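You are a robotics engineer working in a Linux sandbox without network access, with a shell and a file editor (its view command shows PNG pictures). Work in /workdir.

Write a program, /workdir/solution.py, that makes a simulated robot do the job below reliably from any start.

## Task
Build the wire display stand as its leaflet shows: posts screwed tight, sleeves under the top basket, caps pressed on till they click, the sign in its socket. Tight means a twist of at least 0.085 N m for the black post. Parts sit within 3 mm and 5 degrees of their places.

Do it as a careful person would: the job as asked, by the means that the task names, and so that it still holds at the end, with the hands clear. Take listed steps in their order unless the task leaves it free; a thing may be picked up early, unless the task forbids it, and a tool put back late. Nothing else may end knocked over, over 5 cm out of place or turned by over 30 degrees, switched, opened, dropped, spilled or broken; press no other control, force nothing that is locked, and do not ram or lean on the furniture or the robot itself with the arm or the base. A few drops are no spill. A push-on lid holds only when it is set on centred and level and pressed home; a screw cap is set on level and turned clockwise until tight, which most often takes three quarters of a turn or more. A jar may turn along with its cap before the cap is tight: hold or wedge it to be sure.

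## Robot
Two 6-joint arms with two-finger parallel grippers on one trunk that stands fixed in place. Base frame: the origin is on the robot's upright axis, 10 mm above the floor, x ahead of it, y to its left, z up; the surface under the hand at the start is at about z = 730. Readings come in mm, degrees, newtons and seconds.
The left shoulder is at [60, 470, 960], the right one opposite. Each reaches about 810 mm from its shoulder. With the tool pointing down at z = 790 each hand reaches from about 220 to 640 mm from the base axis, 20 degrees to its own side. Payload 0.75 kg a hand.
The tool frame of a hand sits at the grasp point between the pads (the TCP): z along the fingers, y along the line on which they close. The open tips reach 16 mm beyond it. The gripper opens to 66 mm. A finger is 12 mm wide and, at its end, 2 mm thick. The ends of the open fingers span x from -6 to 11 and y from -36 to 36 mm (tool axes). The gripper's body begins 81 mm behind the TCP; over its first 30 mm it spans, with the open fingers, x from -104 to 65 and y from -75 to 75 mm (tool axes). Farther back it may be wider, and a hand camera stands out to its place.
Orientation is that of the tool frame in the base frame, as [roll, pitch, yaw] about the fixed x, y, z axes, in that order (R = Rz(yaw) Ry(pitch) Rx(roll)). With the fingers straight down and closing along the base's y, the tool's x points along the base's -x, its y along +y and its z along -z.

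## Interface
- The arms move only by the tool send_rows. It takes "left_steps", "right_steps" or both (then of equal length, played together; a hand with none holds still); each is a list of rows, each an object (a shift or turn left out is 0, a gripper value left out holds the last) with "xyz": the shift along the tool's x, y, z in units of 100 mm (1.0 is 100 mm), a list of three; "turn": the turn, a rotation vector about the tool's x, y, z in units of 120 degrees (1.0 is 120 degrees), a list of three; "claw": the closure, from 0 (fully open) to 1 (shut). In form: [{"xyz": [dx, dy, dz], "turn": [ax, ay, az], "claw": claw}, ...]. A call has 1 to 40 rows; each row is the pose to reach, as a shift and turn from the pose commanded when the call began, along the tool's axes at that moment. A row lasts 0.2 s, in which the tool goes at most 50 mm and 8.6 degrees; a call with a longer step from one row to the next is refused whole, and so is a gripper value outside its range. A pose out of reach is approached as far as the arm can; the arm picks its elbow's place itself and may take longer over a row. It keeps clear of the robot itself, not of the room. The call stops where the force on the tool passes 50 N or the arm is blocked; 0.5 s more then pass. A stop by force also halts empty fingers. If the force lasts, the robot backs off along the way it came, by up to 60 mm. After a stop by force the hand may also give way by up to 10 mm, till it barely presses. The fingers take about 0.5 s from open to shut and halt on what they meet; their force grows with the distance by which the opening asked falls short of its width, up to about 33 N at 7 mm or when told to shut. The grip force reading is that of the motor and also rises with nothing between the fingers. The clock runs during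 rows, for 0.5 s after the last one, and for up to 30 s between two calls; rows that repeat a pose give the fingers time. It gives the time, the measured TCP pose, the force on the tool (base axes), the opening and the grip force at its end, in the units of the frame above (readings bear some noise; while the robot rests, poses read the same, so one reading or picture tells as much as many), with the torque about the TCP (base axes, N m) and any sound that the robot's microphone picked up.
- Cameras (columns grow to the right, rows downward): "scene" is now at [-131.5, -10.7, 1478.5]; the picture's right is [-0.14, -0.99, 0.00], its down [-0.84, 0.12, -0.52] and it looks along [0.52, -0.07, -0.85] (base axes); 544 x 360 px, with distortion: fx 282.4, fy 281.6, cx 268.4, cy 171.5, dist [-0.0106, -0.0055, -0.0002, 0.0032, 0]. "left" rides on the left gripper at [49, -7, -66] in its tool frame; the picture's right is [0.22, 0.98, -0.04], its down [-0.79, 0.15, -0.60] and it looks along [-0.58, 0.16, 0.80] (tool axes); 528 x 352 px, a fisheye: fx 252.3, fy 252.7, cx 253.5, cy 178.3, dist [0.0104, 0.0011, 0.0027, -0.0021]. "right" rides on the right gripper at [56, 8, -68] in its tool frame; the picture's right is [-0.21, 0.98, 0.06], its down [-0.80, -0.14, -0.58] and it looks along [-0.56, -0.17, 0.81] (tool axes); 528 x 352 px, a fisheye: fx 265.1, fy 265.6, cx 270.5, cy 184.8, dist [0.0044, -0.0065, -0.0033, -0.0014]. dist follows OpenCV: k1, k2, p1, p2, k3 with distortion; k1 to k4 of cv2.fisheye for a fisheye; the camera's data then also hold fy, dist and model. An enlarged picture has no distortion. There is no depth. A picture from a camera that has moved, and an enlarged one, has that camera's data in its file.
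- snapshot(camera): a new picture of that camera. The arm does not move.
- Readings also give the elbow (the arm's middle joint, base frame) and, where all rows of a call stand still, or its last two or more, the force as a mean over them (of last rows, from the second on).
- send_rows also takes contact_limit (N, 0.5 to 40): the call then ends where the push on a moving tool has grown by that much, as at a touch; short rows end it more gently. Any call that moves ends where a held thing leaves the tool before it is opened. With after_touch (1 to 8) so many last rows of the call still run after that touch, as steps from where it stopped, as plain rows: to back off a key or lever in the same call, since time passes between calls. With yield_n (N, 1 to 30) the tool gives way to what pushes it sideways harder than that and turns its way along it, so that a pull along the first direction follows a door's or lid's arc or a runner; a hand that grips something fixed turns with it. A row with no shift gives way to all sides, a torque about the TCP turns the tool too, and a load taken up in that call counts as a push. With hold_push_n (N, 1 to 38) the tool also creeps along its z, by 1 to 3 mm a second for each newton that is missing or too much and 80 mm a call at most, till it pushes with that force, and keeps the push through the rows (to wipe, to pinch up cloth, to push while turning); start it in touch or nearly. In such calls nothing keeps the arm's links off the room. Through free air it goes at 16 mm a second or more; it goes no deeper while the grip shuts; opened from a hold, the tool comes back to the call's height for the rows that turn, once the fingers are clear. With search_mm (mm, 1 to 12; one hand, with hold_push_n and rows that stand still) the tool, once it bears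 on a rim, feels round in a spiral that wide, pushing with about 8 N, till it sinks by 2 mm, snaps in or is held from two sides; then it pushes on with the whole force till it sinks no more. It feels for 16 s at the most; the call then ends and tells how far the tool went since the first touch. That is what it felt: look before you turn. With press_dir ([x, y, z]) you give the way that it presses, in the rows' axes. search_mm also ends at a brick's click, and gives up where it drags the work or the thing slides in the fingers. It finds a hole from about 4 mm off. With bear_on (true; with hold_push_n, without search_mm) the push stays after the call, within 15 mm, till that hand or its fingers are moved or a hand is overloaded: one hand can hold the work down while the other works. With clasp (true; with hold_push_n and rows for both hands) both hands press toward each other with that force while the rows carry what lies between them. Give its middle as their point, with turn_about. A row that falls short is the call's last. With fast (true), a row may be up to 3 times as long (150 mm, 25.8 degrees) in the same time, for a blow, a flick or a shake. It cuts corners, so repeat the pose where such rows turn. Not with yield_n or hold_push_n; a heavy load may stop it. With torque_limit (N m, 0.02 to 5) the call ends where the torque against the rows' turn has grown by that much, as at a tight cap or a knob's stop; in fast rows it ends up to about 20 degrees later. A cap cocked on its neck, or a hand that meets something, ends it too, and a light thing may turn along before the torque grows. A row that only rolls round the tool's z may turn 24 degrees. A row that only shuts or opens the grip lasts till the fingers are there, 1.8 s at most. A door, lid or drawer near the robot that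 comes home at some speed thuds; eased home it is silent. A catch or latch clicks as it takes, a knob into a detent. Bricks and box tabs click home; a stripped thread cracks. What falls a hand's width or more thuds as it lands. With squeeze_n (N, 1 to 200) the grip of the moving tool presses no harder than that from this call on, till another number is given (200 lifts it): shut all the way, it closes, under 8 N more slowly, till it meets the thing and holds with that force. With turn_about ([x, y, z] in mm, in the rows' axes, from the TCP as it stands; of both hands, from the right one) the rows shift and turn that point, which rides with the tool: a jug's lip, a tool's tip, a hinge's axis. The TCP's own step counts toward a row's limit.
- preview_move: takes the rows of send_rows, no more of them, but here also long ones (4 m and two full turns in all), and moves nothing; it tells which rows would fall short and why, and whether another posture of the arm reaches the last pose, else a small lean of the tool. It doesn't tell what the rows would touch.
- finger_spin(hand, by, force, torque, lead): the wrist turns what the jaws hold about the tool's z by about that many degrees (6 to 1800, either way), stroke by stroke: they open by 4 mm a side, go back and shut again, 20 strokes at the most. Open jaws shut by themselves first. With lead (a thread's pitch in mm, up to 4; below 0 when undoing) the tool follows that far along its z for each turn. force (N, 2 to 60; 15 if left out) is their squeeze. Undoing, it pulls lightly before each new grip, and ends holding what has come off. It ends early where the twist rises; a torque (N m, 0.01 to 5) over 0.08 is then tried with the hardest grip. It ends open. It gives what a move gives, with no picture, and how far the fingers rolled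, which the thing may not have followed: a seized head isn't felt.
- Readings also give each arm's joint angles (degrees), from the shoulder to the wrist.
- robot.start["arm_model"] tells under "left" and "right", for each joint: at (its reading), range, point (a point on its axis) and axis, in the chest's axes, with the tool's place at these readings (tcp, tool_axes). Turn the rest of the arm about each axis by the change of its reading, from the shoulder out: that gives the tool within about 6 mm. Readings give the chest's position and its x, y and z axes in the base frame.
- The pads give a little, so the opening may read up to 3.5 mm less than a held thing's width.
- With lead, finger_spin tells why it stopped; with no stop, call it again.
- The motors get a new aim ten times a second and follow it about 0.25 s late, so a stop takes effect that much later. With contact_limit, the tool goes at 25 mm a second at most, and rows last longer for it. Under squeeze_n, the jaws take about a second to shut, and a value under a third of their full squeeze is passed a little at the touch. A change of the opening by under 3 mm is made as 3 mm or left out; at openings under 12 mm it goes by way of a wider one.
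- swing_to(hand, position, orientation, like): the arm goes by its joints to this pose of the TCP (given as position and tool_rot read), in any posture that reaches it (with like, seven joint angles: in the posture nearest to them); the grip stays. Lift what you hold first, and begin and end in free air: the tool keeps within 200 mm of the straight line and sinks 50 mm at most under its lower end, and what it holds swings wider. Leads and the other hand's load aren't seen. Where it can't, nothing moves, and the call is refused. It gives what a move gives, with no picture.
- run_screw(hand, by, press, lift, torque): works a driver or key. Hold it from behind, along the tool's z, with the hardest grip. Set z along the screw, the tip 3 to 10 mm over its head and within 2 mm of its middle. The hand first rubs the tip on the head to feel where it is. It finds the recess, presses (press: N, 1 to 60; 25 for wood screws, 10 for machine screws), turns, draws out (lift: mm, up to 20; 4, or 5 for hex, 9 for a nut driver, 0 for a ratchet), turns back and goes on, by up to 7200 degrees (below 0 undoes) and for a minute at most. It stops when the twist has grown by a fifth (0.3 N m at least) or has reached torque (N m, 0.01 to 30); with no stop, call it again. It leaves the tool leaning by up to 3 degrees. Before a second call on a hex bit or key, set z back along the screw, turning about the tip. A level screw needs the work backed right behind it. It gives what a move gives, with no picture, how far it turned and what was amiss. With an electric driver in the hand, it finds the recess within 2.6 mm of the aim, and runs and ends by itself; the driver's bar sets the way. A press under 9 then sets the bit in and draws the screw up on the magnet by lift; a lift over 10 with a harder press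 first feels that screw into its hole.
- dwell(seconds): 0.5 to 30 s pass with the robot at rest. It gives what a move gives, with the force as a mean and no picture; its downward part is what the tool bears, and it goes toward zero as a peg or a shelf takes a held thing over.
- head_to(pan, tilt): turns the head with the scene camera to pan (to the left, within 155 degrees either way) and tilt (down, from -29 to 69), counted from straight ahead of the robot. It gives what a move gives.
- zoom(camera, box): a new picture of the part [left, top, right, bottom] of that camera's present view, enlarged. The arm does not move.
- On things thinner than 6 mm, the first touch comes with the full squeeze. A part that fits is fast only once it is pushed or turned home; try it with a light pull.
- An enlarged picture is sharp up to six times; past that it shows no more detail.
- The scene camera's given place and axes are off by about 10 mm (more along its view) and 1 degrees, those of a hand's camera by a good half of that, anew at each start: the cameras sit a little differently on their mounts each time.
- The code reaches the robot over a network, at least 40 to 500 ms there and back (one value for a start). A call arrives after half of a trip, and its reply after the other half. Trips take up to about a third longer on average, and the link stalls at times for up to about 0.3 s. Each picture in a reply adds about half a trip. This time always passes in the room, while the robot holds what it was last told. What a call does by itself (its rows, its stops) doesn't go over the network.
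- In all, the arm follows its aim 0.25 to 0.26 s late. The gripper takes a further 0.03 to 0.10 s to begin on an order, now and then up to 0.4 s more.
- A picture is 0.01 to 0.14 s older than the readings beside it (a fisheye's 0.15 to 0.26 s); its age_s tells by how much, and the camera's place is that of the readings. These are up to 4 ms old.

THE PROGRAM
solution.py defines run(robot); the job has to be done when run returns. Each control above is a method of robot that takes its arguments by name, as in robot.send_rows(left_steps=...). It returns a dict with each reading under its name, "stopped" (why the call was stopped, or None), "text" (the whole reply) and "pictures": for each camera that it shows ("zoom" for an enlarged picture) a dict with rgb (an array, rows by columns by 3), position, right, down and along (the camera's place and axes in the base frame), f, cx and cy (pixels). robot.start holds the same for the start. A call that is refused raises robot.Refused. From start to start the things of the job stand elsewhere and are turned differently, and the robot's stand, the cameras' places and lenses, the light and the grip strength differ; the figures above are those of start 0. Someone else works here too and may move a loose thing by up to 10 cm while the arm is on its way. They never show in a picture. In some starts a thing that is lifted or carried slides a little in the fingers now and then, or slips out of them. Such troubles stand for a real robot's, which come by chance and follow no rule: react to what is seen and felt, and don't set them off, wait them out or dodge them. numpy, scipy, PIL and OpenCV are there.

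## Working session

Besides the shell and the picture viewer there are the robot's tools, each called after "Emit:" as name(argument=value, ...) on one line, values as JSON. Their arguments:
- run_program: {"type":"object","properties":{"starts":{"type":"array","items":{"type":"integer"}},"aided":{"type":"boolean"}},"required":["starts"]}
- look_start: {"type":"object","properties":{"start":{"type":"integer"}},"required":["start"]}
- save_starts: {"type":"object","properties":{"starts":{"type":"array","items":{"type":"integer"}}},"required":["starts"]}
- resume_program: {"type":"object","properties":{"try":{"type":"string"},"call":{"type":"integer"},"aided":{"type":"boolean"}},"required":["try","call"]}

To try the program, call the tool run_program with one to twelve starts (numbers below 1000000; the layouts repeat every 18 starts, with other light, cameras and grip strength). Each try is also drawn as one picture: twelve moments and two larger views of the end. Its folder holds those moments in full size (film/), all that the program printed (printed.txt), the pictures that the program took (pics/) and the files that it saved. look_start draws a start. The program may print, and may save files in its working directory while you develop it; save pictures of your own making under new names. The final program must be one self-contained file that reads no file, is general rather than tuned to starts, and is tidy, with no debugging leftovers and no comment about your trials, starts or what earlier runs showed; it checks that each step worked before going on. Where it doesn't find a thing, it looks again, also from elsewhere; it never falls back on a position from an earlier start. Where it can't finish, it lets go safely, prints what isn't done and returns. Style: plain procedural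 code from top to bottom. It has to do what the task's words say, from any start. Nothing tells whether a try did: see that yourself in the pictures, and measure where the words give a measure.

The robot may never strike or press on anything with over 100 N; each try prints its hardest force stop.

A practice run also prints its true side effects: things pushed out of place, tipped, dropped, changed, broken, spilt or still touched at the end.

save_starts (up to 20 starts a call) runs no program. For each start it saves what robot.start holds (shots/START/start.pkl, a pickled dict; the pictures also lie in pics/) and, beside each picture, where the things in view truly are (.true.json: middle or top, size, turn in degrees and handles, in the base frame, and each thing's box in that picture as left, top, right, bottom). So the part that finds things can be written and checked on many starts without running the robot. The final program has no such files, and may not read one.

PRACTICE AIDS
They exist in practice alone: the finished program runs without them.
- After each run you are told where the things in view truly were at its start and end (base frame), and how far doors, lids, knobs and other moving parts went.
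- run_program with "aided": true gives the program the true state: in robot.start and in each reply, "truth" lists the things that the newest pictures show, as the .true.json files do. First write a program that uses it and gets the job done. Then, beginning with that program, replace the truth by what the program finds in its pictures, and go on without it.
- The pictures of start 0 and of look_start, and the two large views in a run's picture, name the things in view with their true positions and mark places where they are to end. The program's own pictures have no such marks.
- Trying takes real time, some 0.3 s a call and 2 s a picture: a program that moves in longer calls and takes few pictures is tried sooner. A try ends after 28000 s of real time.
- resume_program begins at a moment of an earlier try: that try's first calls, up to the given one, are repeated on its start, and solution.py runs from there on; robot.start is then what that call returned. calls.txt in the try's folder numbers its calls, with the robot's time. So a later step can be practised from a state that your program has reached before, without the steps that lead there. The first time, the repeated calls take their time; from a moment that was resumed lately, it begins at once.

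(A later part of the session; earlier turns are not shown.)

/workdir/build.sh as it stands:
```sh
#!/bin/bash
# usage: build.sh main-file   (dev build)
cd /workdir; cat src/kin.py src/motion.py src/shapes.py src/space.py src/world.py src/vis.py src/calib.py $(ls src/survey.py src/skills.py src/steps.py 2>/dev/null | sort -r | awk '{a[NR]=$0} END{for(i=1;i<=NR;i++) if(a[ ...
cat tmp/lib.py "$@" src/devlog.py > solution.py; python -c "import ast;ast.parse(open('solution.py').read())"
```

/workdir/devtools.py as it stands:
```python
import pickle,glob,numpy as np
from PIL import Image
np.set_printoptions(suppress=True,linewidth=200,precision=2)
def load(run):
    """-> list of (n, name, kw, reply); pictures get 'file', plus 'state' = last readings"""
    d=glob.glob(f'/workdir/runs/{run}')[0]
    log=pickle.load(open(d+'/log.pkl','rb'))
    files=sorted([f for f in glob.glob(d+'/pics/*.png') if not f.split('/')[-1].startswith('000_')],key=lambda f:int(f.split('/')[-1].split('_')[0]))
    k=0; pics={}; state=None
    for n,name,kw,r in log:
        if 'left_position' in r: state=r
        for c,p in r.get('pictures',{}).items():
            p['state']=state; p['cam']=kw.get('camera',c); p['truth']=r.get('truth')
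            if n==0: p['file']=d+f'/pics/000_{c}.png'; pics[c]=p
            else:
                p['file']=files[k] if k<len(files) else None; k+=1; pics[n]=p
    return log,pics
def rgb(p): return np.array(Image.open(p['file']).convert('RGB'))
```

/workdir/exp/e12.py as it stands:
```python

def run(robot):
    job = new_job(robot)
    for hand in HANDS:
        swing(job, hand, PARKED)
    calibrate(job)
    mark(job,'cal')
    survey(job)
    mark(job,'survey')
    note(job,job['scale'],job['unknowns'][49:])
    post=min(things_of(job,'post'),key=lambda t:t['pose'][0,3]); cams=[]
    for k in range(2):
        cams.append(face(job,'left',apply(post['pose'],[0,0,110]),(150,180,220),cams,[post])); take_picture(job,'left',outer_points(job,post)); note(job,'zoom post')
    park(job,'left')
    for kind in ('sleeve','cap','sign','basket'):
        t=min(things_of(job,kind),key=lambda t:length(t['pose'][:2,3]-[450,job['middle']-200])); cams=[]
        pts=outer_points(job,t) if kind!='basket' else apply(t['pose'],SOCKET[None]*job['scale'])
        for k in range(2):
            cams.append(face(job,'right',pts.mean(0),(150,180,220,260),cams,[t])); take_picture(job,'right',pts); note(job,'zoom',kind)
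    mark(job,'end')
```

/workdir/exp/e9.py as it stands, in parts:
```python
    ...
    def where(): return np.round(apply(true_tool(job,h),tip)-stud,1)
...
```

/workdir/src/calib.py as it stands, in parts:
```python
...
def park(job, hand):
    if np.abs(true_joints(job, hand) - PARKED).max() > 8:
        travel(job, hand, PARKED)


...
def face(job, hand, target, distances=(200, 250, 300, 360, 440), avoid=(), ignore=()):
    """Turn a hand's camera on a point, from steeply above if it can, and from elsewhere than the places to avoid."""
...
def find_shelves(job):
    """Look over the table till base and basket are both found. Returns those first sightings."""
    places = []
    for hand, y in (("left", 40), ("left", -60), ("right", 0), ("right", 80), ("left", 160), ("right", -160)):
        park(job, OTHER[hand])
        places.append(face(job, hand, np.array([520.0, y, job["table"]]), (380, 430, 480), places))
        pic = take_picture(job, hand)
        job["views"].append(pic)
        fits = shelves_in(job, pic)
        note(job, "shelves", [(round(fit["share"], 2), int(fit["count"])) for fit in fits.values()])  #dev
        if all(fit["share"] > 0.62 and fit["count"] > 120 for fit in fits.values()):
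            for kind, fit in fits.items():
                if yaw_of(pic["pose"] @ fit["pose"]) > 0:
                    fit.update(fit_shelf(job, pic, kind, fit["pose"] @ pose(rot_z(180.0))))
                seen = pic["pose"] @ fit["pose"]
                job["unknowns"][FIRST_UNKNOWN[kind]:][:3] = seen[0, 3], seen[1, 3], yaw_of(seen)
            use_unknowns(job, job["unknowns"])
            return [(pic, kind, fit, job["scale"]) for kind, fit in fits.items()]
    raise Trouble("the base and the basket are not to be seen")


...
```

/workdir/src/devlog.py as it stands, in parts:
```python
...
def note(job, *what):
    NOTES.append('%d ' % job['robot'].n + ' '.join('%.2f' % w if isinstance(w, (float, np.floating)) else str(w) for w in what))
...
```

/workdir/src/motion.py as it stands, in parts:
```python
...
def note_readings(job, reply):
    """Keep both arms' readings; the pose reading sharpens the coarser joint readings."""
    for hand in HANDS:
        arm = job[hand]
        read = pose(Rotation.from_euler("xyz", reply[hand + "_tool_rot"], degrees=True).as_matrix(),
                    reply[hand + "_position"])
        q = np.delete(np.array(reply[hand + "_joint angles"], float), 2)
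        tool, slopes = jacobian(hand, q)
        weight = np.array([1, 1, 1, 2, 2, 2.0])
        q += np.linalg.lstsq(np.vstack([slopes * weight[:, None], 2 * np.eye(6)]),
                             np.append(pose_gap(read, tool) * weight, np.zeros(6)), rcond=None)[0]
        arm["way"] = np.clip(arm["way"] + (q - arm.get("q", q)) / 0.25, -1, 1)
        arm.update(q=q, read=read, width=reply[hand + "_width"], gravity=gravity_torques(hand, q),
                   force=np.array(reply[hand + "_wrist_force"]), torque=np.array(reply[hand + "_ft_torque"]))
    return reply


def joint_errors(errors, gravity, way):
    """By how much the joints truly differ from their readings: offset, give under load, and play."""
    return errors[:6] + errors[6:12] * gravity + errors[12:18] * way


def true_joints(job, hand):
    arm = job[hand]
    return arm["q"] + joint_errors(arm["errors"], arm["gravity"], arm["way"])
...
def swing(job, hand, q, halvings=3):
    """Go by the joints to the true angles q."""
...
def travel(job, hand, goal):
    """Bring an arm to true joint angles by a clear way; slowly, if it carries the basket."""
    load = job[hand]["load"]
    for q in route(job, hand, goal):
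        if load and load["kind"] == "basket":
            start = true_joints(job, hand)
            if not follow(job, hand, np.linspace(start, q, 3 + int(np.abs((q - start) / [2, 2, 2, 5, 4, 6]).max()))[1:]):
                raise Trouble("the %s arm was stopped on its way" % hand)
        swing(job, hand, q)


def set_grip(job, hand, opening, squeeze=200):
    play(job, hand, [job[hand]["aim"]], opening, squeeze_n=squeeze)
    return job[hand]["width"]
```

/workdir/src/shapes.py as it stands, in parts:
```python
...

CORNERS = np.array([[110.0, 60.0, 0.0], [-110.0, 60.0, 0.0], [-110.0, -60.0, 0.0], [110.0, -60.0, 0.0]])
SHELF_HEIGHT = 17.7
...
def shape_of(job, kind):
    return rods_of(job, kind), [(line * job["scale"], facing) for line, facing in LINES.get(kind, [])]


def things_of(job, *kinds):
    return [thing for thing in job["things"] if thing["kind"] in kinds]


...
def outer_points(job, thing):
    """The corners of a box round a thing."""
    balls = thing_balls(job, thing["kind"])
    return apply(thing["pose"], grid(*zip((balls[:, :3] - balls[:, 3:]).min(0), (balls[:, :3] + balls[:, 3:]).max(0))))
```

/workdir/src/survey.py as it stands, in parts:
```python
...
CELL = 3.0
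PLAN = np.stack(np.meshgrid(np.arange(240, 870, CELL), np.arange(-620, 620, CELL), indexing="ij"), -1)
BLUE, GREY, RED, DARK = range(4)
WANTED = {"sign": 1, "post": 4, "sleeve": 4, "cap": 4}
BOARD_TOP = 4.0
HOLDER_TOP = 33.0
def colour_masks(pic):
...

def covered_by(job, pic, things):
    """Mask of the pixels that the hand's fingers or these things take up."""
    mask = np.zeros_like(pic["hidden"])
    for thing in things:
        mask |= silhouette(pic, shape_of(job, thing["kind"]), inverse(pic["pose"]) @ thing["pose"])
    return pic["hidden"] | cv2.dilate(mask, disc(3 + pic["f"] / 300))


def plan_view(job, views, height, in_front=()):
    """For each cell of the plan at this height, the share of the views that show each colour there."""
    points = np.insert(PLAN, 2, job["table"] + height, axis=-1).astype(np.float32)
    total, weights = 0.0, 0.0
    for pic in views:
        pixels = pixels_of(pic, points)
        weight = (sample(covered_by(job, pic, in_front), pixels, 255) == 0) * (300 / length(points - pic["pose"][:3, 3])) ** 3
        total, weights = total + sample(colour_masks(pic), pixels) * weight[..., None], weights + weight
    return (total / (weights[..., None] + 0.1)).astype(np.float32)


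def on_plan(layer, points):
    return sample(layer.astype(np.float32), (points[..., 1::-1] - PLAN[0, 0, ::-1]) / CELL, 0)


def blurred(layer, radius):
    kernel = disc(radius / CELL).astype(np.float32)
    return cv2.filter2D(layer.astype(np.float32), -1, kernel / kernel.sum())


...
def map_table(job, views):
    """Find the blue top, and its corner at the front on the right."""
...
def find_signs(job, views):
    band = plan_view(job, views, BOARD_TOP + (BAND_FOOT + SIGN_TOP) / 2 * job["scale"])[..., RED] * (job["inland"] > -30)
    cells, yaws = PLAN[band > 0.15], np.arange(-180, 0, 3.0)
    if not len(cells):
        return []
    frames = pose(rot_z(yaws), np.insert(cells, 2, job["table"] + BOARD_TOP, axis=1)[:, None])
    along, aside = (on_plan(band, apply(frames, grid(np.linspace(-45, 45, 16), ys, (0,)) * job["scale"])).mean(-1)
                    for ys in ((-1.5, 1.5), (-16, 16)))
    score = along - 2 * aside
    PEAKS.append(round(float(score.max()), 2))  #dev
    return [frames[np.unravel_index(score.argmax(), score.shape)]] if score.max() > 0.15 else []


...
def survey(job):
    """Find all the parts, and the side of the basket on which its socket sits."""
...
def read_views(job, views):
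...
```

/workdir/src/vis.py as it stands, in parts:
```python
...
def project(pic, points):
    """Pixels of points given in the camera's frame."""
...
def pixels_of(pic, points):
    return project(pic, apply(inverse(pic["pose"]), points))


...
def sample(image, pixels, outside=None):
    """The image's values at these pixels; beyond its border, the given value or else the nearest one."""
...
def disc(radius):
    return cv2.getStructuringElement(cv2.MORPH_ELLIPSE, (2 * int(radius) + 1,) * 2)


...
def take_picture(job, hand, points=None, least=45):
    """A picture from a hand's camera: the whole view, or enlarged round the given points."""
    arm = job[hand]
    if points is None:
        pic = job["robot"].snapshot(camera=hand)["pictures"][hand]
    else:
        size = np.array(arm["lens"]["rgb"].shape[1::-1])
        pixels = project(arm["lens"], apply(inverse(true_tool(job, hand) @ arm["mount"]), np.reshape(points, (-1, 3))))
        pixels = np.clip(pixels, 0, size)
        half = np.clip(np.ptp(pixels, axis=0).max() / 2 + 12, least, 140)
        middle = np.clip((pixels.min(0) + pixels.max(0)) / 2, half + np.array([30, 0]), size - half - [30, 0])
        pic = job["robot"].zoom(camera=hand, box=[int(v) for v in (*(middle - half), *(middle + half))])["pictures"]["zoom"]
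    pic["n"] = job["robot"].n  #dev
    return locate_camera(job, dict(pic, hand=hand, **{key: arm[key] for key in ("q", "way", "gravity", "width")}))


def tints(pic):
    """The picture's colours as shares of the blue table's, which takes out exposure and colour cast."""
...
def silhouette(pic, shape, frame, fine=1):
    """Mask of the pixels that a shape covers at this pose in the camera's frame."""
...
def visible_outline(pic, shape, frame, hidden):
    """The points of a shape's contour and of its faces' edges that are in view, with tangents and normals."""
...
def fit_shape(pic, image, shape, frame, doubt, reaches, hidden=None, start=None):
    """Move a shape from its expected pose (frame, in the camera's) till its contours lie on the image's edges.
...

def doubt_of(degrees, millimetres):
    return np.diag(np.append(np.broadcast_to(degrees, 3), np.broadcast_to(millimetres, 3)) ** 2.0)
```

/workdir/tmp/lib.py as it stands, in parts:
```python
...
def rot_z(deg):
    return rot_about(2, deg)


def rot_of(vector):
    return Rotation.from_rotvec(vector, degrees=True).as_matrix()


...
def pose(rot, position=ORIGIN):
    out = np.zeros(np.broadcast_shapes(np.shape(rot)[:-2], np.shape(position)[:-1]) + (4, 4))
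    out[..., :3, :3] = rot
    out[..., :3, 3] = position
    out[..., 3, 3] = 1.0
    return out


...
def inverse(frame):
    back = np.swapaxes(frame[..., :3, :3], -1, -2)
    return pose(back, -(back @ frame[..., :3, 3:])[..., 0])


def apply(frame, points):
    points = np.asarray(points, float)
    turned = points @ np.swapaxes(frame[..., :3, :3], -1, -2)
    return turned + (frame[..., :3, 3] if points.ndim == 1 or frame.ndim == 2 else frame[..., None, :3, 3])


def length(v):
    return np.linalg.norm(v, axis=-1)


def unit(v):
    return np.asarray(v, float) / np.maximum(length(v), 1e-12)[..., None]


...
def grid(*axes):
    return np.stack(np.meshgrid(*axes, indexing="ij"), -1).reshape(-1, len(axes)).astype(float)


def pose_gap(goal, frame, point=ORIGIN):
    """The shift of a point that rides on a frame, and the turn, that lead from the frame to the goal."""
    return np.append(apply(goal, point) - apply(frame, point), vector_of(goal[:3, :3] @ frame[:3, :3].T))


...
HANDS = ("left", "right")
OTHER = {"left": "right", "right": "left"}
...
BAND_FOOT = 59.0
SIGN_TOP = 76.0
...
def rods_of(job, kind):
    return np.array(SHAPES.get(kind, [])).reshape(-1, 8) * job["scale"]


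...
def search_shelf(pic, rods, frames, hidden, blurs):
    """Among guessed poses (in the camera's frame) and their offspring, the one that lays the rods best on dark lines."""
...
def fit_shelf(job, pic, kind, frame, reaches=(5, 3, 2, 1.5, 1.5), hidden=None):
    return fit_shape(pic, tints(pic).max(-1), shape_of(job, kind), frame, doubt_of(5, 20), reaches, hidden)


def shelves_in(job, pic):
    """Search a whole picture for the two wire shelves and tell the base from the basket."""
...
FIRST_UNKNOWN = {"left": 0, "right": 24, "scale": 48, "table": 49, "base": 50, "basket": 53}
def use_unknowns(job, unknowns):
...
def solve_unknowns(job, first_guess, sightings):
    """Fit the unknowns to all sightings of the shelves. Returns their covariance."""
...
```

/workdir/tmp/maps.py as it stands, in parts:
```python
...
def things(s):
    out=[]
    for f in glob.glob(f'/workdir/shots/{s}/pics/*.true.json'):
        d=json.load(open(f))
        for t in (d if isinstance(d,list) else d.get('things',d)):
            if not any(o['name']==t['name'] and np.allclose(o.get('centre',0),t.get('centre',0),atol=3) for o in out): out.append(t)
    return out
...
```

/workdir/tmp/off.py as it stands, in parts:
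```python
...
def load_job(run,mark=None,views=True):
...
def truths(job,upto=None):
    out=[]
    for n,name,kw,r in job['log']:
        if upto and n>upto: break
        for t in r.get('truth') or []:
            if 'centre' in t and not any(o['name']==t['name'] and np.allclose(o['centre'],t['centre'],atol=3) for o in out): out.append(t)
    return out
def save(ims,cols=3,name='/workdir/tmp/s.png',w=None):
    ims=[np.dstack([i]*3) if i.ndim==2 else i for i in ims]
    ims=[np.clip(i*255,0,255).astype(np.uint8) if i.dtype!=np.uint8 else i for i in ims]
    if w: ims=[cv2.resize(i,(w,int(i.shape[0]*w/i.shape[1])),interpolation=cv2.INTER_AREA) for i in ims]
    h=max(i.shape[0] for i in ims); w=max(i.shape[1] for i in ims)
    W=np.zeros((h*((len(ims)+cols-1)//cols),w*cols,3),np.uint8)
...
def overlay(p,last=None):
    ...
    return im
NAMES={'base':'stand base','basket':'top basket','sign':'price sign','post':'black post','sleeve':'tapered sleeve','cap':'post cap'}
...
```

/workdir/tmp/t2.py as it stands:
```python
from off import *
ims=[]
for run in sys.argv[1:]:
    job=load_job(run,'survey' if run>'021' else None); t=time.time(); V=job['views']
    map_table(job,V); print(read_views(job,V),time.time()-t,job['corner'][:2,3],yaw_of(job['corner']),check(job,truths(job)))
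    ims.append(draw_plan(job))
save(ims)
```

View /workdir/tmp/s.png

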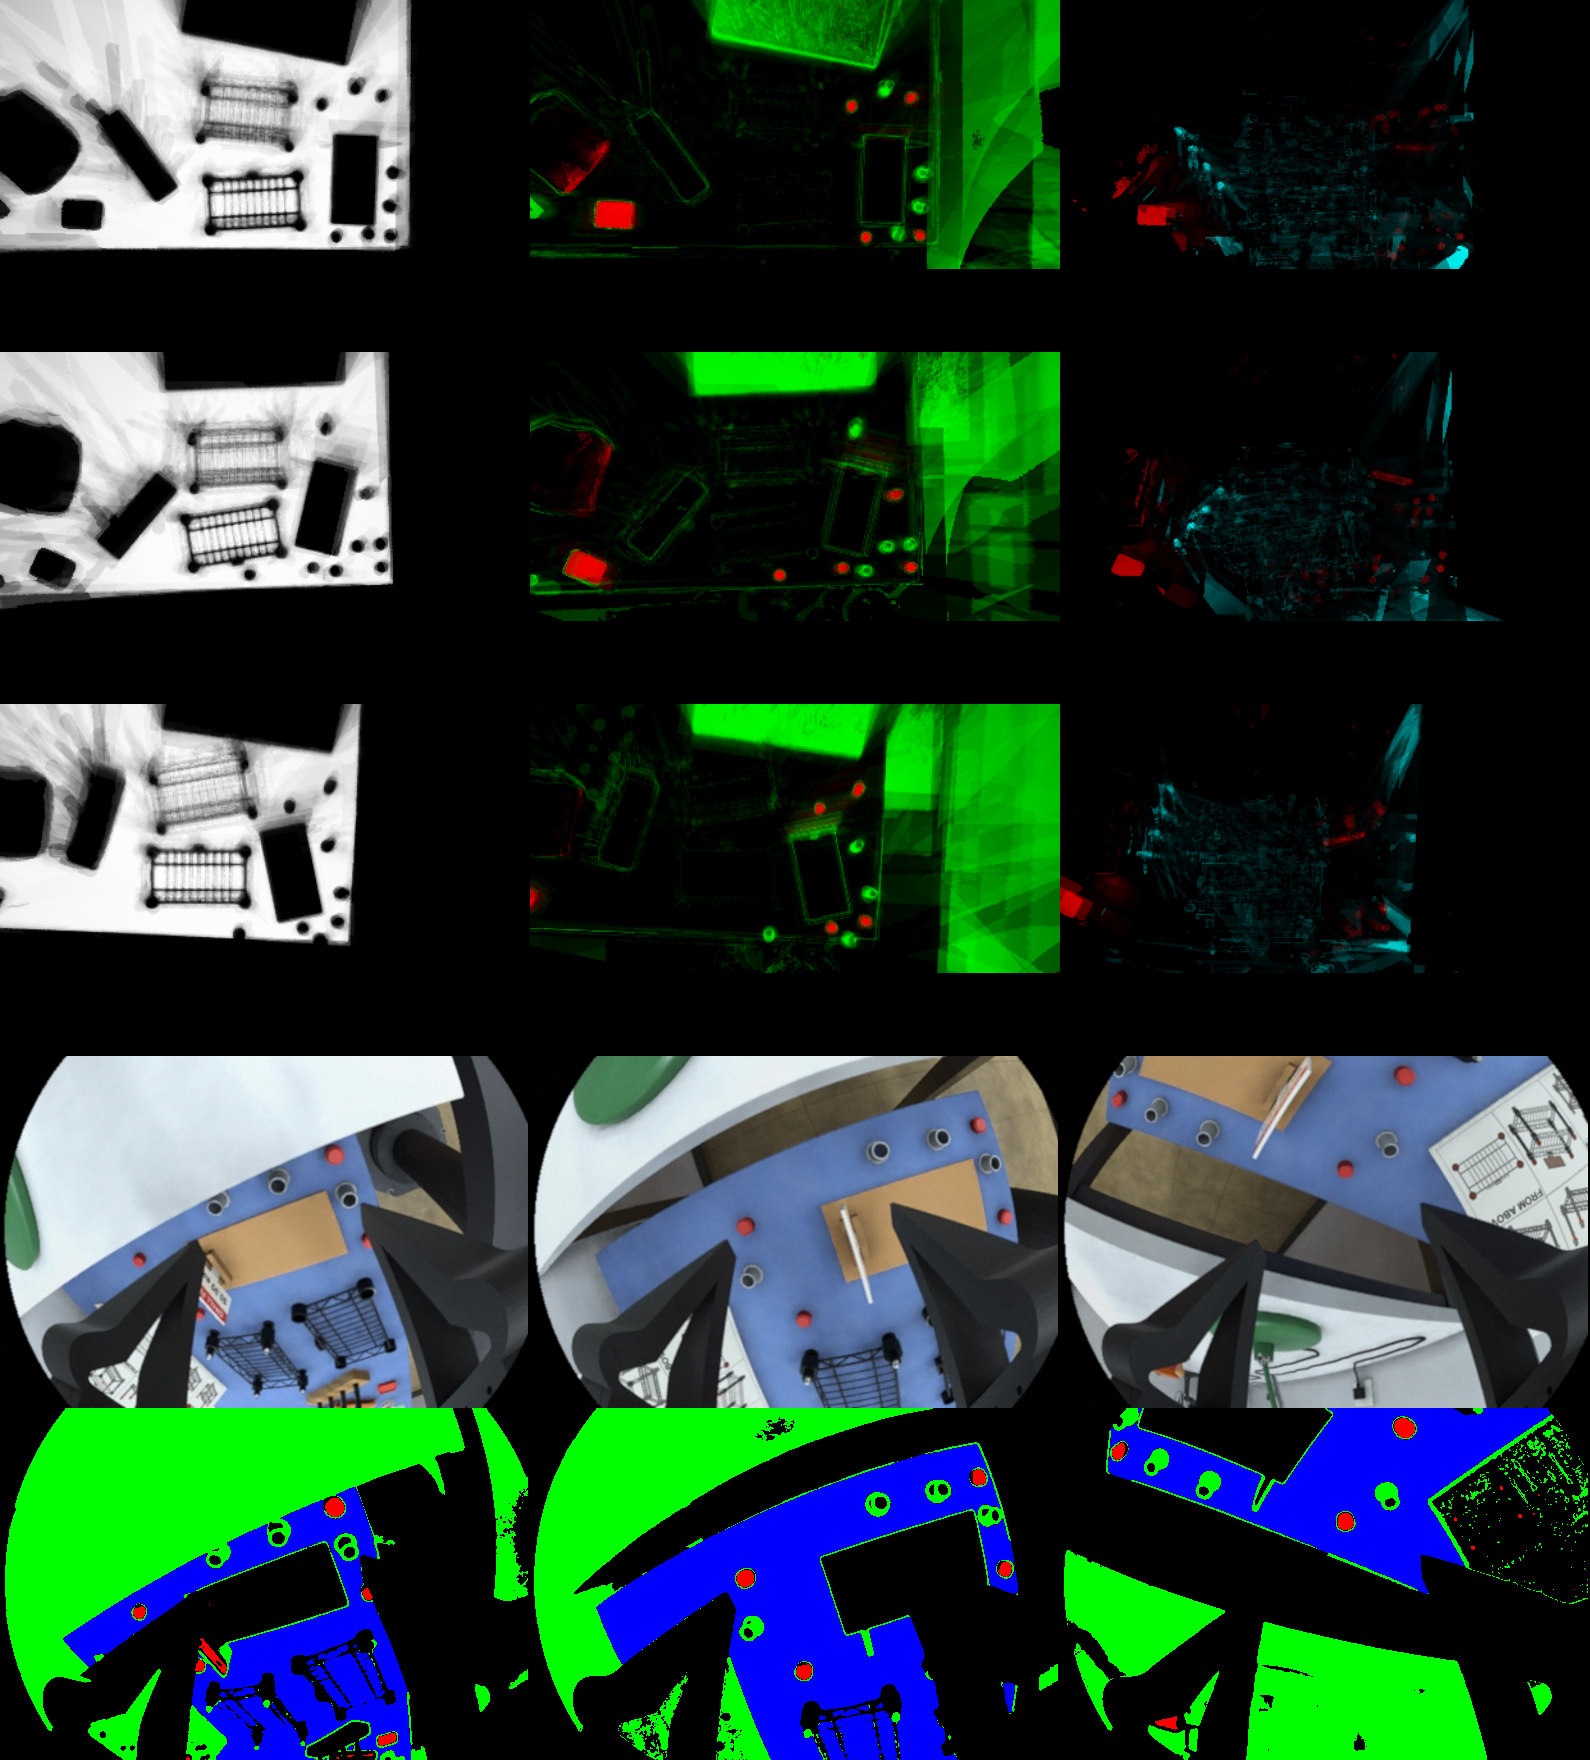

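```bash
cd /workdir && cat > tmp/t4.py <<'E'
from off import *
out={}
for run in sys.argv[2:]:
    job=load_job(run,'survey' if run>'021' else None,views=False); S=[]
    chance=np.random.default_rng(0)
    for k in job['ex']['pics']:
        if k>job['n']: continue
        pic=job['pic'](k)
        for kind in ('base','basket'):
            x,y,yaw=job['unknowns'][FIRST_UNKNOWN[kind]:][:3]; frame=pose(rot_z(yaw),[x,y,job['table']])
            noise=chance.normal(size=(1500,6))*[1,1,1,5,5,3]
            guesses=inverse(pic["pose"]) @ pose(rot_of(noise[:, :3]) @ frame[:3, :3], frame[:3, 3] + noise[:, 3:])
            fit=fit_shelf(job,pic,kind,search_shelf(pic,rods_of(job,kind),guesses,pic['hidden'],(4,3,2,1.5)))
            if fit['share']>0.7 and fit['count']>(150 if pic.get('model') else 250):
                S.append(({a:pic[a] for a in ('hand','q','way','gravity','n','age_s')}|{'model':pic.get('model')},kind,fit,job['scale']))
    for h in HANDS: job[h].pop('lens')
    out[run]=({k:v for k,v in job.items() if k not in('pic','log','ex')},S,truths(job,job['n'])); print(run,len(S))
pickle.dump(out,open(sys.argv[1],'wb'))
E
(python tmp/t4.py tmp/S1.pkl 020_start{0,1} 021_start{2,3,4} &  python tmp/t4.py tmp/S2.pkl 021_start{5,6,7,8,9}; wait) | tr '\n' ' '
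cat > tmp/t5.py <<'E'
from off import *
D=pickle.load(open('tmp/S1.pkl','rb'))|pickle.load(open('tmp/S2.pkl','rb'))
job,S,T=D['021_start6']; use_unknowns(job,job['unknowns'])
solve_unknowns(job,job['unknowns']*(np.arange(56)>=48),S)
for p,k,f,_ in S:
    if p['hand']=='right' and (k=='basket' or p['n']>77): print(p['n'],k[:4],'F' if p['model'] else 'z',p['age_s'],p['q'].round(),p['way'].round(),f['error'])
E
python tmp/t5.py
```

```text
020_start0 73 020_start1 86 021_start2 81 021_start3 79 021_start4 77 021_start5 84 021_start6 81 021_start7 91 021_start8 86 021_start9 79 44 bask F 0.253 [62. 49. 31. -1. 90. 87.] [-1.  1. -1. -1. -1. -1.] [-0.56 -0.92 -0.07  5.24 -1.68 -2.26]
45 bask z 0.232 [62. 49. 31. -1. 90. 87.] [-1.  1. -1. -1. -1. -1.] [-0.25 -0.12 -0.13 -0.28 -0.27 -1.26]
47 bask F 0.239 [ 64.  38.  57. -28.  52. 164.] [ 1. -1.  1. -1. -1.  1.] [-0.05 -1.07 -0.5   1.31  1.72 -1.66]
48 bask z 0.228 [ 64.  38.  57. -28.  52. 164.] [ 1. -1.  1. -1. -1.  1.] [-0.08 -0.15 -0.01 -0.28  0.38 -0.49]
50 bask F 0.228 [ 56.   6. 104. -20.  31. -92.] [-1. -1.  1.  1. -1. -1.] [ 0.26 -0.79 -0.23  0.91 -0.32 -2.45]
51 bask z 0.242 [ 56.   6. 104. -20.  31. -92.] [-1. -1.  1.  1. -1. -1.] [-0.2  -0.61 -0.23  0.81 -1.22 -1.08]
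53 bask F 0.241 [ 63.  45.  43. -19.  67. 117.] [ 1.  1. -1.  1.  1.  1.] [  0.26  -1.32  -0.35   4.48 -17.06  -1.92]
57 bask F 0.232 [ 96.  38.  78. -61.  84.  -1.] [ 1.  1.  1. -1.  1. -1.] [-1.18 -0.5   0.49  1.5  -1.46 -1.12]
58 bask z 0.245 [ 96.  38.  78. -61.  84.  -1.] [ 1.  1.  1. -1.  1. -1.] [-0.5  -0.13 -0.06  0.81 -0.13 -0.34]
61 bask F 0.247 [ 67.  33.  73. -55.  62. -31.] [-1. -1. -1.  1. -1. -1.] [ 0.37  0.5   0.63 -1.36  1.07 -0.25]
62 bask z 0.226 [ 67.  33.  73. -55.  62. -31.] [-1. -1. -1.  1. -1. -1.] [-0.26 -0.18  0.11 -1.73  0.8  -0.03]
65 bask F 0.244 [ 56.  -2. 129.  66.  12.  44.] [-1. -1.  1.  1. -1.  1.] [ 0.36 -0.04 -0.67  1.59 -0.13 -2.24]
66 bask z 0.224 [ 56.  -2. 129.  66.  12.  44.] [-1. -1.  1.  1. -1.  1.] [-0.14 -0.07 -0.19 -0.04  0.31  0.07]
71 bask F 0.236 [ 46.   6. 106.  36.  42.  58.] [ 1. -1.  1.  1.  1.  1.] [ 0.46 -0.21 -0.36 -1.29  2.02 -1.42]
72 bask z 0.249 [ 46.   6. 106.  36.  42.  58.] [ 1. -1.  1.  1.  1.  1.] [-0.12 -0.24 -0.21 -0.04  0.43 -0.04]
76 bask F 0.249 [  43.   54.   26.   -9.   71. -105.] [-1. -1.  1.  1. -1.  1.] [ 1.33 -0.15 -1.86 15.6  -0.76  1.92]
80 bask F 0.246 [ 48.  16.  92. -17.  85. -47.] [-1. -1.  1.  1.  1.  1.] [ 0.59 -0.27 -0.74  1.14 -2.59 -3.44]
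82 bask F 0.24 [ 53.  26.  74.  -9.  87. -43.] [ 1.  1. -1.  1.  1.  1.] [ 1.04 -0.59 -0.1  -0.39  7.55 -0.31]
85 base F 0.235 [ 27.  37.  56.  -9.  94. -44.] [-1. -1. -1.  1.  1.  1.] [ 0.95  0.22 -0.05 -1.93  3.65  1.48]
87 base F 0.233 [ 36.  40.  51.  -2.  89. -33.] [ 1.  1. -1.  1. -1.  1.] [ 1.18 -0.02  0.65 -8.74 19.45  0.87]
89 base F 0.251 [ 26.  48.  38. -11.  89.   6.] [-1.  1. -1. -1. -1.  1.] [ 0.23 -0.24 -0.95 11.6  -1.43 -3.92]
91 base F 0.252 [ 46.  53.  24. -21.  96.  11.] [ 1.  1. -1. -1.  1.  1.] [ 0.4  -2.16  0.02 -0.22  2.85  2.79]
91 bask F 0.252 [ 46.  53.  24. -21.  96.  11.] [ 1.  1. -1. -1.  1.  1.] [  1.76  -2.02  -0.08   2.94 -10.84  -7.64]
```

```bash
cd /workdir && cat > tmp/t3.py <<'E'
from off import *
for run in ('021_start6','021_start9','021_start3'):
    job=load_job(run,'survey',views=False); o=[]
    for k,p in job['ex']['pics'].items():
        st=[r for n,_,_,r in job['log'] if n<k and 'left_position' in r and not r['pictures']][-1]; h=p['hand']
        read=pose(Rotation.from_euler("xyz", st[h + "_tool_rot"], degrees=True).as_matrix(), st[h + "_position"])
        o.append(length((read@job[h]['told_mount'])[:3,3]-p['position']))
    print(np.round(o,1))
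print([(n,name,r.get('t'),r.get('taken')) for n,name,_,r in job['log'][50:56]]); print(job['log'][k][3].keys(), job['log'][k][3]['text'][:300])
E
python tmp/t3.py
```

```text
[0.1 0.2 0.2 0.4 0.5 0.  0.1 0.1 0.1 0.3 0.4 0.4 0.4 0.1 0.1 0.6 0.7 0.4 0.4 0.2 0.3 0.4 0.4 0.3 0.6 0.2 0.2 0.5 0.6 0.5 0.6 1.5 2.4 0.4 0.5 0.5 0.4 0.2 0.3 2.7 7.2 0.8 0.7 0.6 0.7 0.9 2.3 0.3 0.4
 0.1 0.1 0.4 0.5 0.4 0.3 1.2 0.5 0.6 0.3 1.8 0.3]
[0.3 0.4 0.4 1.  1.1 0.5 0.5 2.4 2.5 0.4 0.5 0.6 0.6 0.4 0.3 0.5 0.5 1.  1.4 0.3 0.3 5.2 5.7 0.2 0.6 0.5 0.5 0.7 0.7 0.6 0.6 0.7 0.9 0.4 0.5 0.4 0.4 0.2 0.2 0.9 1.  1.2 1.3 1.3 1.5 0.6 0.4 3.8 4.
 1.2 0.9 0.4 0.2 0.1 1.3 0.7 0.4 0.6 0.3 6.6 0.3 2.2 0.5 0.4 0.3]
[0.5 0.2 0.2 0.1 0.1 0.4 0.4 0.2 0.2 0.4 0.4 0.3 0.3 0.1 0.1 0.1 0.9 0.4 0.9 0.2 0.2 0.3 0.3 0.3 0.4 0.5 0.5 0.7 1.2 0.3 0.3 0.7 0.7 0.4 0.4 1.3 1.4 0.7 1.3 0.5 0.6 0.3 0.4 0.4 1.  0.5 0.5 0.5 0.4
 0.5 0.5 0.5 0.4 0.2 0.6 0.9 0.4 0.4 0.2 0.5 0.2]
[(50, 'swing_to', 68.9, None), (51, 'snapshot', None, ''), (52, 'zoom', None, None), (53, 'swing_to', 73.0, None), (54, 'snapshot', None, ''), (55, 'zoom', None, None)]
dict_keys(['stopped', 'text', '4.93 times; it has an f, cx and cy of its own', 'truth', 'pictures']) 4.93 times; it has an f, cx and cy of its own
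```

```bash
cd /workdir
python - <<'E'
s=open('src/motion.py').read()
s=s.replace('''torque=np.array(reply[hand + "_ft_torque"]))
    return reply
''','''torque=np.array(reply[hand + "_ft_torque"]))
    job["still"] = False
    return reply


def rest(job):
    """Let the arms come to rest, so that readings and pictures agree."""
    if not job["still"]:
        note_readings(job, job["robot"].dwell(seconds=0.5))
        job["still"] = True
''')
s=s.replace('''        swing(job, hand, q)


def set_grip''','''        swing(job, hand, q)
    rest(job)


def set_grip''')
open('src/motion.py','w').write(s)
s=open('src/vis.py').read()
s=s.replace('''    arm = job[hand]
    if points is None:''','''    arm = job[hand]
    rest(job)
    if points is None:''')
open('src/vis.py','w').write(s)
s=open('src/survey.py').read()
a=s.index('def plan_view'); b=s.index('def on_plan')
s=s[:a]+'''def plan_view(job, views, height, in_front=(), aslant=False):
    """For each cell of the plan at this height, the share of the views that show each colour there."""
    points = np.insert(PLAN, 2, job["table"] + height, axis=-1).astype(np.float32)
    total, weights = 0.0, 0.0
    for pic in views:
        pixels, sight = pixels_of(pic, points), pic["pose"][:3, 3] - points
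        past_side_table = apply(inverse(job["corner"]), points + sight * (160 - height) / sight[..., 2:])[..., 1] > -20
        weight = (sample(covered_by(job, pic, in_front), pixels, 255) == 0) * past_side_table * (300 / length(sight)) ** 2
        weight *= 2 * unit(sight)[..., 0] ** 2 if aslant else 1
        total, weights = total + sample(colour_masks(pic), pixels) * weight[..., None], weights + weight
    return (total / (weights[..., None] + 0.2)).astype(np.float32)


'''+s[b:]
s=s.replace('''    band = plan_view(job, views, BOARD_TOP + (BAND_FOOT + SIGN_TOP) / 2 * job["scale"])[..., RED] * (job["inland"] > -30)
''','''    band = plan_view(job, views, BOARD_TOP + (BAND_FOOT + SIGN_TOP) / 2 * job["scale"], aslant=True)[..., RED]
    large = ndimage.binary_opening(plan_view(job, views, 10)[..., RED] > 0.3, disc(15 / CELL))
    band *= (job["inland"] > -30) & (blurred(large, 60) < 0.01)
''')
s=s.replace('''    along, aside = (on_plan(band, apply(frames, grid(np.linspace(-45, 45, 16), ys, (0,)) * job["scale"])).mean(-1)
                    for ys in ((-1.5, 1.5), (-16, 16)))
    score = along - 2 * aside
''','''    along, *aside = (on_plan(band, apply(frames, grid(np.linspace(-45, 45, 16), ys, (0,)) * job["scale"])).mean(-1)
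                     for ys in ((-1.5, 1.5), (-14, -22), (14, 22)))
    score = along - 1.5 * np.maximum(*aside)
''')
open('src/survey.py','w').write(s)
E
./build.sh exp/e12.py; python tmp/t2.py 021_start{2,4,6,8} | grep -E "sign"; cat > tmp/t3.py <<'E'
from off import *
job=load_job('021_start8','survey'); ims=[]
for p in job['views'][:5]:
    f=shelves_in(job,p); ims.append(overlay(p))
save(ims)
E
python tmp/t3.py
```

```text
found sign [0.42]
True 3.4490139484405518 [ 304.84 -200.25] -2.75 base[5] basket[4] sign[5] post[10  9  9  7] sleeve[1 4 2 2] cap[3 3 4 5]
found sign [0.33]
True 3.2421669960021973 [ 285. -341.] 0.0 base[4] basket[4] sign[5] post[7 4 5 5] sleeve[10  6  6  6] cap[4 5 5 6]
found sign [0.48]
True 3.254626512527466 [ 324.52 -305.07] 2.5 base[8] basket[6] sign[6] post[ 8  8  9 11] sleeve[3 2 2 3] cap[6 3 3 3]
found sign [0.21]
True 3.9359519481658936 [ 296.53 -451.28] -5.75 base[2] basket[2] sign[92] post[4 5 3 5] sleeve[0 1 4 1] cap[2 2 2 1]
```

View /workdir/tmp/s.png

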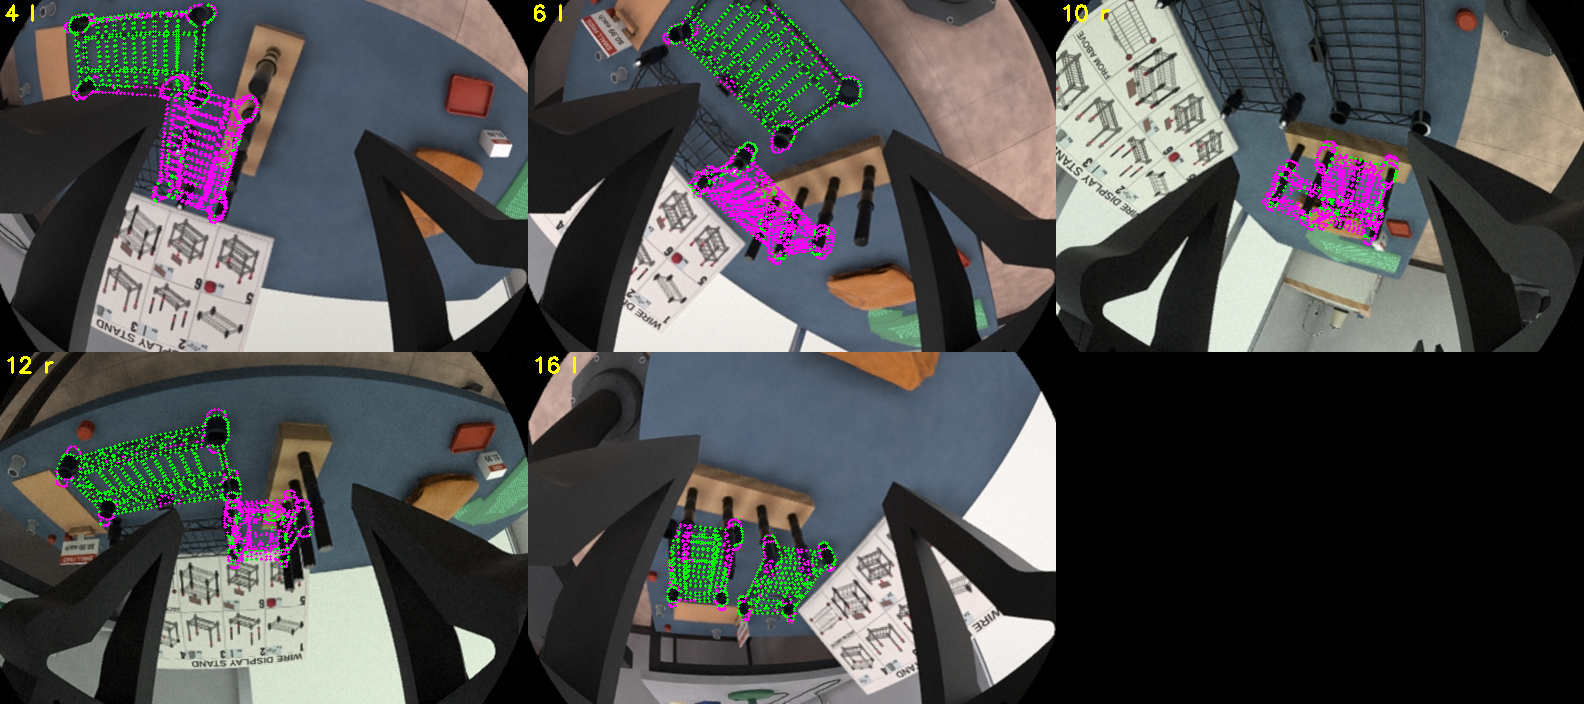

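```bash
cd /workdir && python - <<'E'
s=open('src/calib.py').read()
a=s.index('    places = []\n    for hand, y in'); b=s.index('            for kind, fit in fits.items():\n                if yaw_of')
s=s[:a]+'''    places, lead = [], None
    for hand, y in (("left", 40), ("left", -90), ("left", 160), ("right", 0), ("right", 120), ("right", -140)):
        park(job, OTHER[hand])
        places.append(face(job, hand, np.array([520.0, lead or y, job["table"]]), (380, 430, 480), places))
        pic = take_picture(job, hand)
        job["views"].append(pic)
        fits = shelves_in(job, pic)
        note(job, "shelves", [(round(fit["share"], 2), int(fit["count"])) for fit in fits.values()])  #dev
        good = [fit for fit in fits.values() if fit["share"] > 0.62 and fit["count"] > 120]
        lead = (pic["pose"] @ good[0]["pose"])[1, 3] if good else None
        if len(good) == 2:
'''+s[b:]
open('src/calib.py','w').write(s)
s=open('src/vis.py').read()
s=s[:s.index('def doubt_of')]+'''def doubt_of(degrees, millimetres, frame=np.eye(4)):
    """Covariance of a thing's pose from turns and shifts of the axes in which it has the given frame."""
    back = frame[:3, :3].T
    carry = np.block([[back, np.zeros((3, 3))], [back @ np.radians(np.cross(np.eye(3), frame[:3, 3])).T, back]])
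    return carry * np.append(np.broadcast_to(degrees, 3), np.broadcast_to(millimetres, 3)) ** 2.0 @ carry.T


def search_shape(pic, image, shape, frame, doubt, hidden):
    """Among poses that the doubt allows, the one whose contours lie best on edges."""
    chance = np.random.default_rng(3)
    points, _, normals = visible_outline(pic, shape, frame, np.zeros_like(hidden))
    if len(points) < 10:
        return frame
    some = chance.permutation(len(points))[:160]
    gain = pic["f"] / np.median(length(points))
    points, normals = apply(inverse(frame), points[some]), normals[some] @ frame[:3, :3]
    slopes = np.hstack([np.radians(np.cross(points, normals)), normals])
    spread = np.sqrt(np.mean(np.sum(slopes @ doubt * slopes, axis=1)))
    root, best = np.linalg.cholesky(doubt), np.zeros((20, 6))
    for width in 1.2 * 0.5 ** np.arange(max(1, np.log2(spread / 0.12))):
        gap = np.clip(0.35 * width * spread, 1.5 / gain, 2.5 + 1.5 / gain)
        smooth = cv2.GaussianBlur(image, (0, 0), 0.6 * gap * gain)
        draws = np.vstack([best, np.repeat(best, 30, axis=0) + width * chance.normal(size=(600, 6))])
        frames = frame @ pose(rot_of((draws @ root.T)[:, :3]), (draws @ root.T)[:, 3:])
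        outer, inner = (project(pic, apply(frames, points + side * gap * normals)) for side in (1, -1))
        rise = sample(smooth, outer) - sample(smooth, inner)
        strength = np.tanh((length(rise) if rise.ndim == 3 else 2 * rise) / 0.6)
        scores = np.where(sample(hidden, inner, 255) < 100, strength, 0.2).mean(-1) - 0.004 * np.sum(draws ** 2, axis=1)
        best = draws[np.argsort(-scores)[:20]]
    return frames[np.argmax(scores)]


def covered_by(job, pic, things):
    """Mask of the pixels that the hand's fingers or these things take up."""
    mask = np.zeros_like(pic["hidden"])
    for thing in things:
        mask |= silhouette(pic, shape_of(job, thing["kind"]), inverse(pic["pose"]) @ thing["pose"])
    return pic["hidden"] | cv2.dilate(mask, disc(2 + pic["f"] / 250))


def measure(job, pic, thing, doubt):
    """Fit a thing to a picture near where it is thought to be, leaving out what stands in front of it."""
    def distance(one):
        return length(outer_points(job, one).mean(0) - pic["pose"][:3, 3]) - 100 * (one["state"] == "held")

    in_front = [other for other in things_of(job, *WANTED) if other is not thing and distance(other) < distance(thing)
                and other["state"] != "lost"]
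    hidden = covered_by(job, pic, in_front)
    image = tints(pic) if thing["kind"] in ("sleeve", "cap", "sign") else tints(pic).max(-1)
    shape, frame = shape_of(job, thing["kind"]), inverse(pic["pose"]) @ thing["pose"]
    fit = fit_shape(pic, image, shape, frame, doubt, (6, 4, 2.5, 1.5, 1.5), hidden, search_shape(pic, image, shape, frame, doubt, hidden))
    return dict(fit, pose=pic["pose"] @ fit["pose"])
'''
open('src/vis.py','w').write(s)
s=open('src/survey.py').read()
a=s.index('def covered_by'); b=s.index('def plan_view')
s=s[:a]+s[b:]
s=s.replace('WANTED = {"sign": 1, "post": 4, "sleeve": 4, "cap": 4}\n','')
open('src/survey.py','w').write(s)
s=open('src/shapes.py').read()
s=s.replace('CORNERS = np','WANTED = {"sign": 1, "post": 4, "sleeve": 4, "cap": 4}\nCORNERS = np')
open('src/shapes.py','w').write(s)
E
./build.sh exp/e12.py; cat > tmp/t3.py <<'E'
from off import *
from maps import things
R={}
for s in range(18):
    T=things(s); b=[t for t in T if t['name']=='stand base'][0]['size']
    k=(b[0]+b[1]*0.6)/(248+148*0.6)
    for t in T:
        if t['name'] in NAMES.values() or t['name'] in('post holder','cork parts board'): R.setdefault(t['name'],{})[s]=np.array(t['size'])/k
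for n,v in R.items(): v=np.array(list(v.values())); print(n,v.mean(0),v.std(0))
ims=[]
for run in ('021_start3','021_start5','021_start7'):
    job=load_job(run,'survey'); map_table(job,job['views']); job['verbose']=0; read_views(job,job['views'])
    print(job['scale'],[t['size'] for t in truths(job) if t['name']=='stand base'])
    for l in open(f'runs/{run}/notes.txt'):
        w=l.split()
        if w[1]=='zoom' and w[2]!='basket' and (run[-1]=='3' or len(ims)<16 and int(w[0])%1==0 and w[2]!=last):
            p=job['pic'](int(w[0])); t=min(things_of(job,w[2]),key=lambda t:length(pixels_of(p,outer_points(job,t).mean(0))-264))
            t0=time.time(); f=measure(job,p,t,doubt_of(2,(6,6,2))); print(w[2],'%.2f %d'%(f['share'],f['count']),pose_gap(f['pose'],t['pose']),'%.2f s'%(time.time()-t0)); ims.append(overlay(p))
        last=w[2] if len(w)>2 else 0
save(ims,4,w=440)
E
python tmp/t3.py
```

```text
stand base [248.08 147.87  66.86] [0.13 0.21 0.3 ]
top basket [248.95 147.58  24.01] [0.34 0.31 0.26]
price sign [100.09   4.18  76.08] [0.31 0.08 0.3 ]
tapered sleeve [28.71 28.71 26.04] [0.33 0.33 0.27]
black post [ 20.35  20.35 149.84] [0.3 0.3 0.3]
post cap [22.33 22.33 15.95] [0.3  0.3  0.29]
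post holder [ 59.93 219.98  32.22] [0.24 0.17 0.19]
cork parts board [105.01 215.02  17.91] [0.34 0.46 0.24]
0.9489675321715112 [[235.0, 140.0, 64.0]]
post 0.82 150 [ 0.22 -0.02 -0.55  0.11  0.05  0.  ] 0.08 s
post 0.56 187 [ 1.44 -0.96 -0.96 -0.08  0.01  0.  ] 0.08 s
sleeve 1.00 212 [-0.5  -5.07 -4.87 -0.02  0.44 -0.03] 0.12 s
sleeve 0.96 238 [-0.29 -4.96 -4.28 -0.04  0.19 -0.03] 0.11 s
cap 1.00 230 [-1.01  0.51 -1.42  0.09  0.39  0.02] 0.10 s
cap 1.00 227 [-1.7  -1.09 -1.13 -0.08  0.6   0.  ] 0.10 s
sign 0.85 194 [-2.03  1.4  -1.01  1.06  3.55 -0.37] 0.09 s
sign 0.00 0 [ 0.  0.  0. -0. -0. -0.] 0.01 s
0.9537836168453694 [[238.0, 142.0, 64.0]]
post 0.56 166 [ 3.43  0.78 -1.26 -0.26 -0.22 -0.02] 0.08 s
sleeve 1.00 215 [ 3.12 -6.96 -5.52  0.16  0.17 -0.04] 0.10 s
cap 0.95 216 [-0.62 -1.32 -4.46  0.24 -0.03  0.09] 0.10 s
sign 0.84 229 [ 4.43 -3.28  0.61 -0.3  -3.14  1.95] 0.09 s
0.9392637651948872 [[234.0, 139.0, 63.0]]
post 0.83 195 [-3.31  1.18 -0.97 -0.61  0.81 -0.  ] 0.09 s
sleeve 0.97 261 [ 2.49 -3.16 -0.57 -0.2  -0.58 -0.13] 0.11 s
cap 1.00 240 [-2.16 -0.55 -0.63  0.45  0.17 -0.01] 0.10 s
sign 0.73 145 [ 1.37 -7.26  0.19 -1.09  3.7  -0.49] 0.09 s
```

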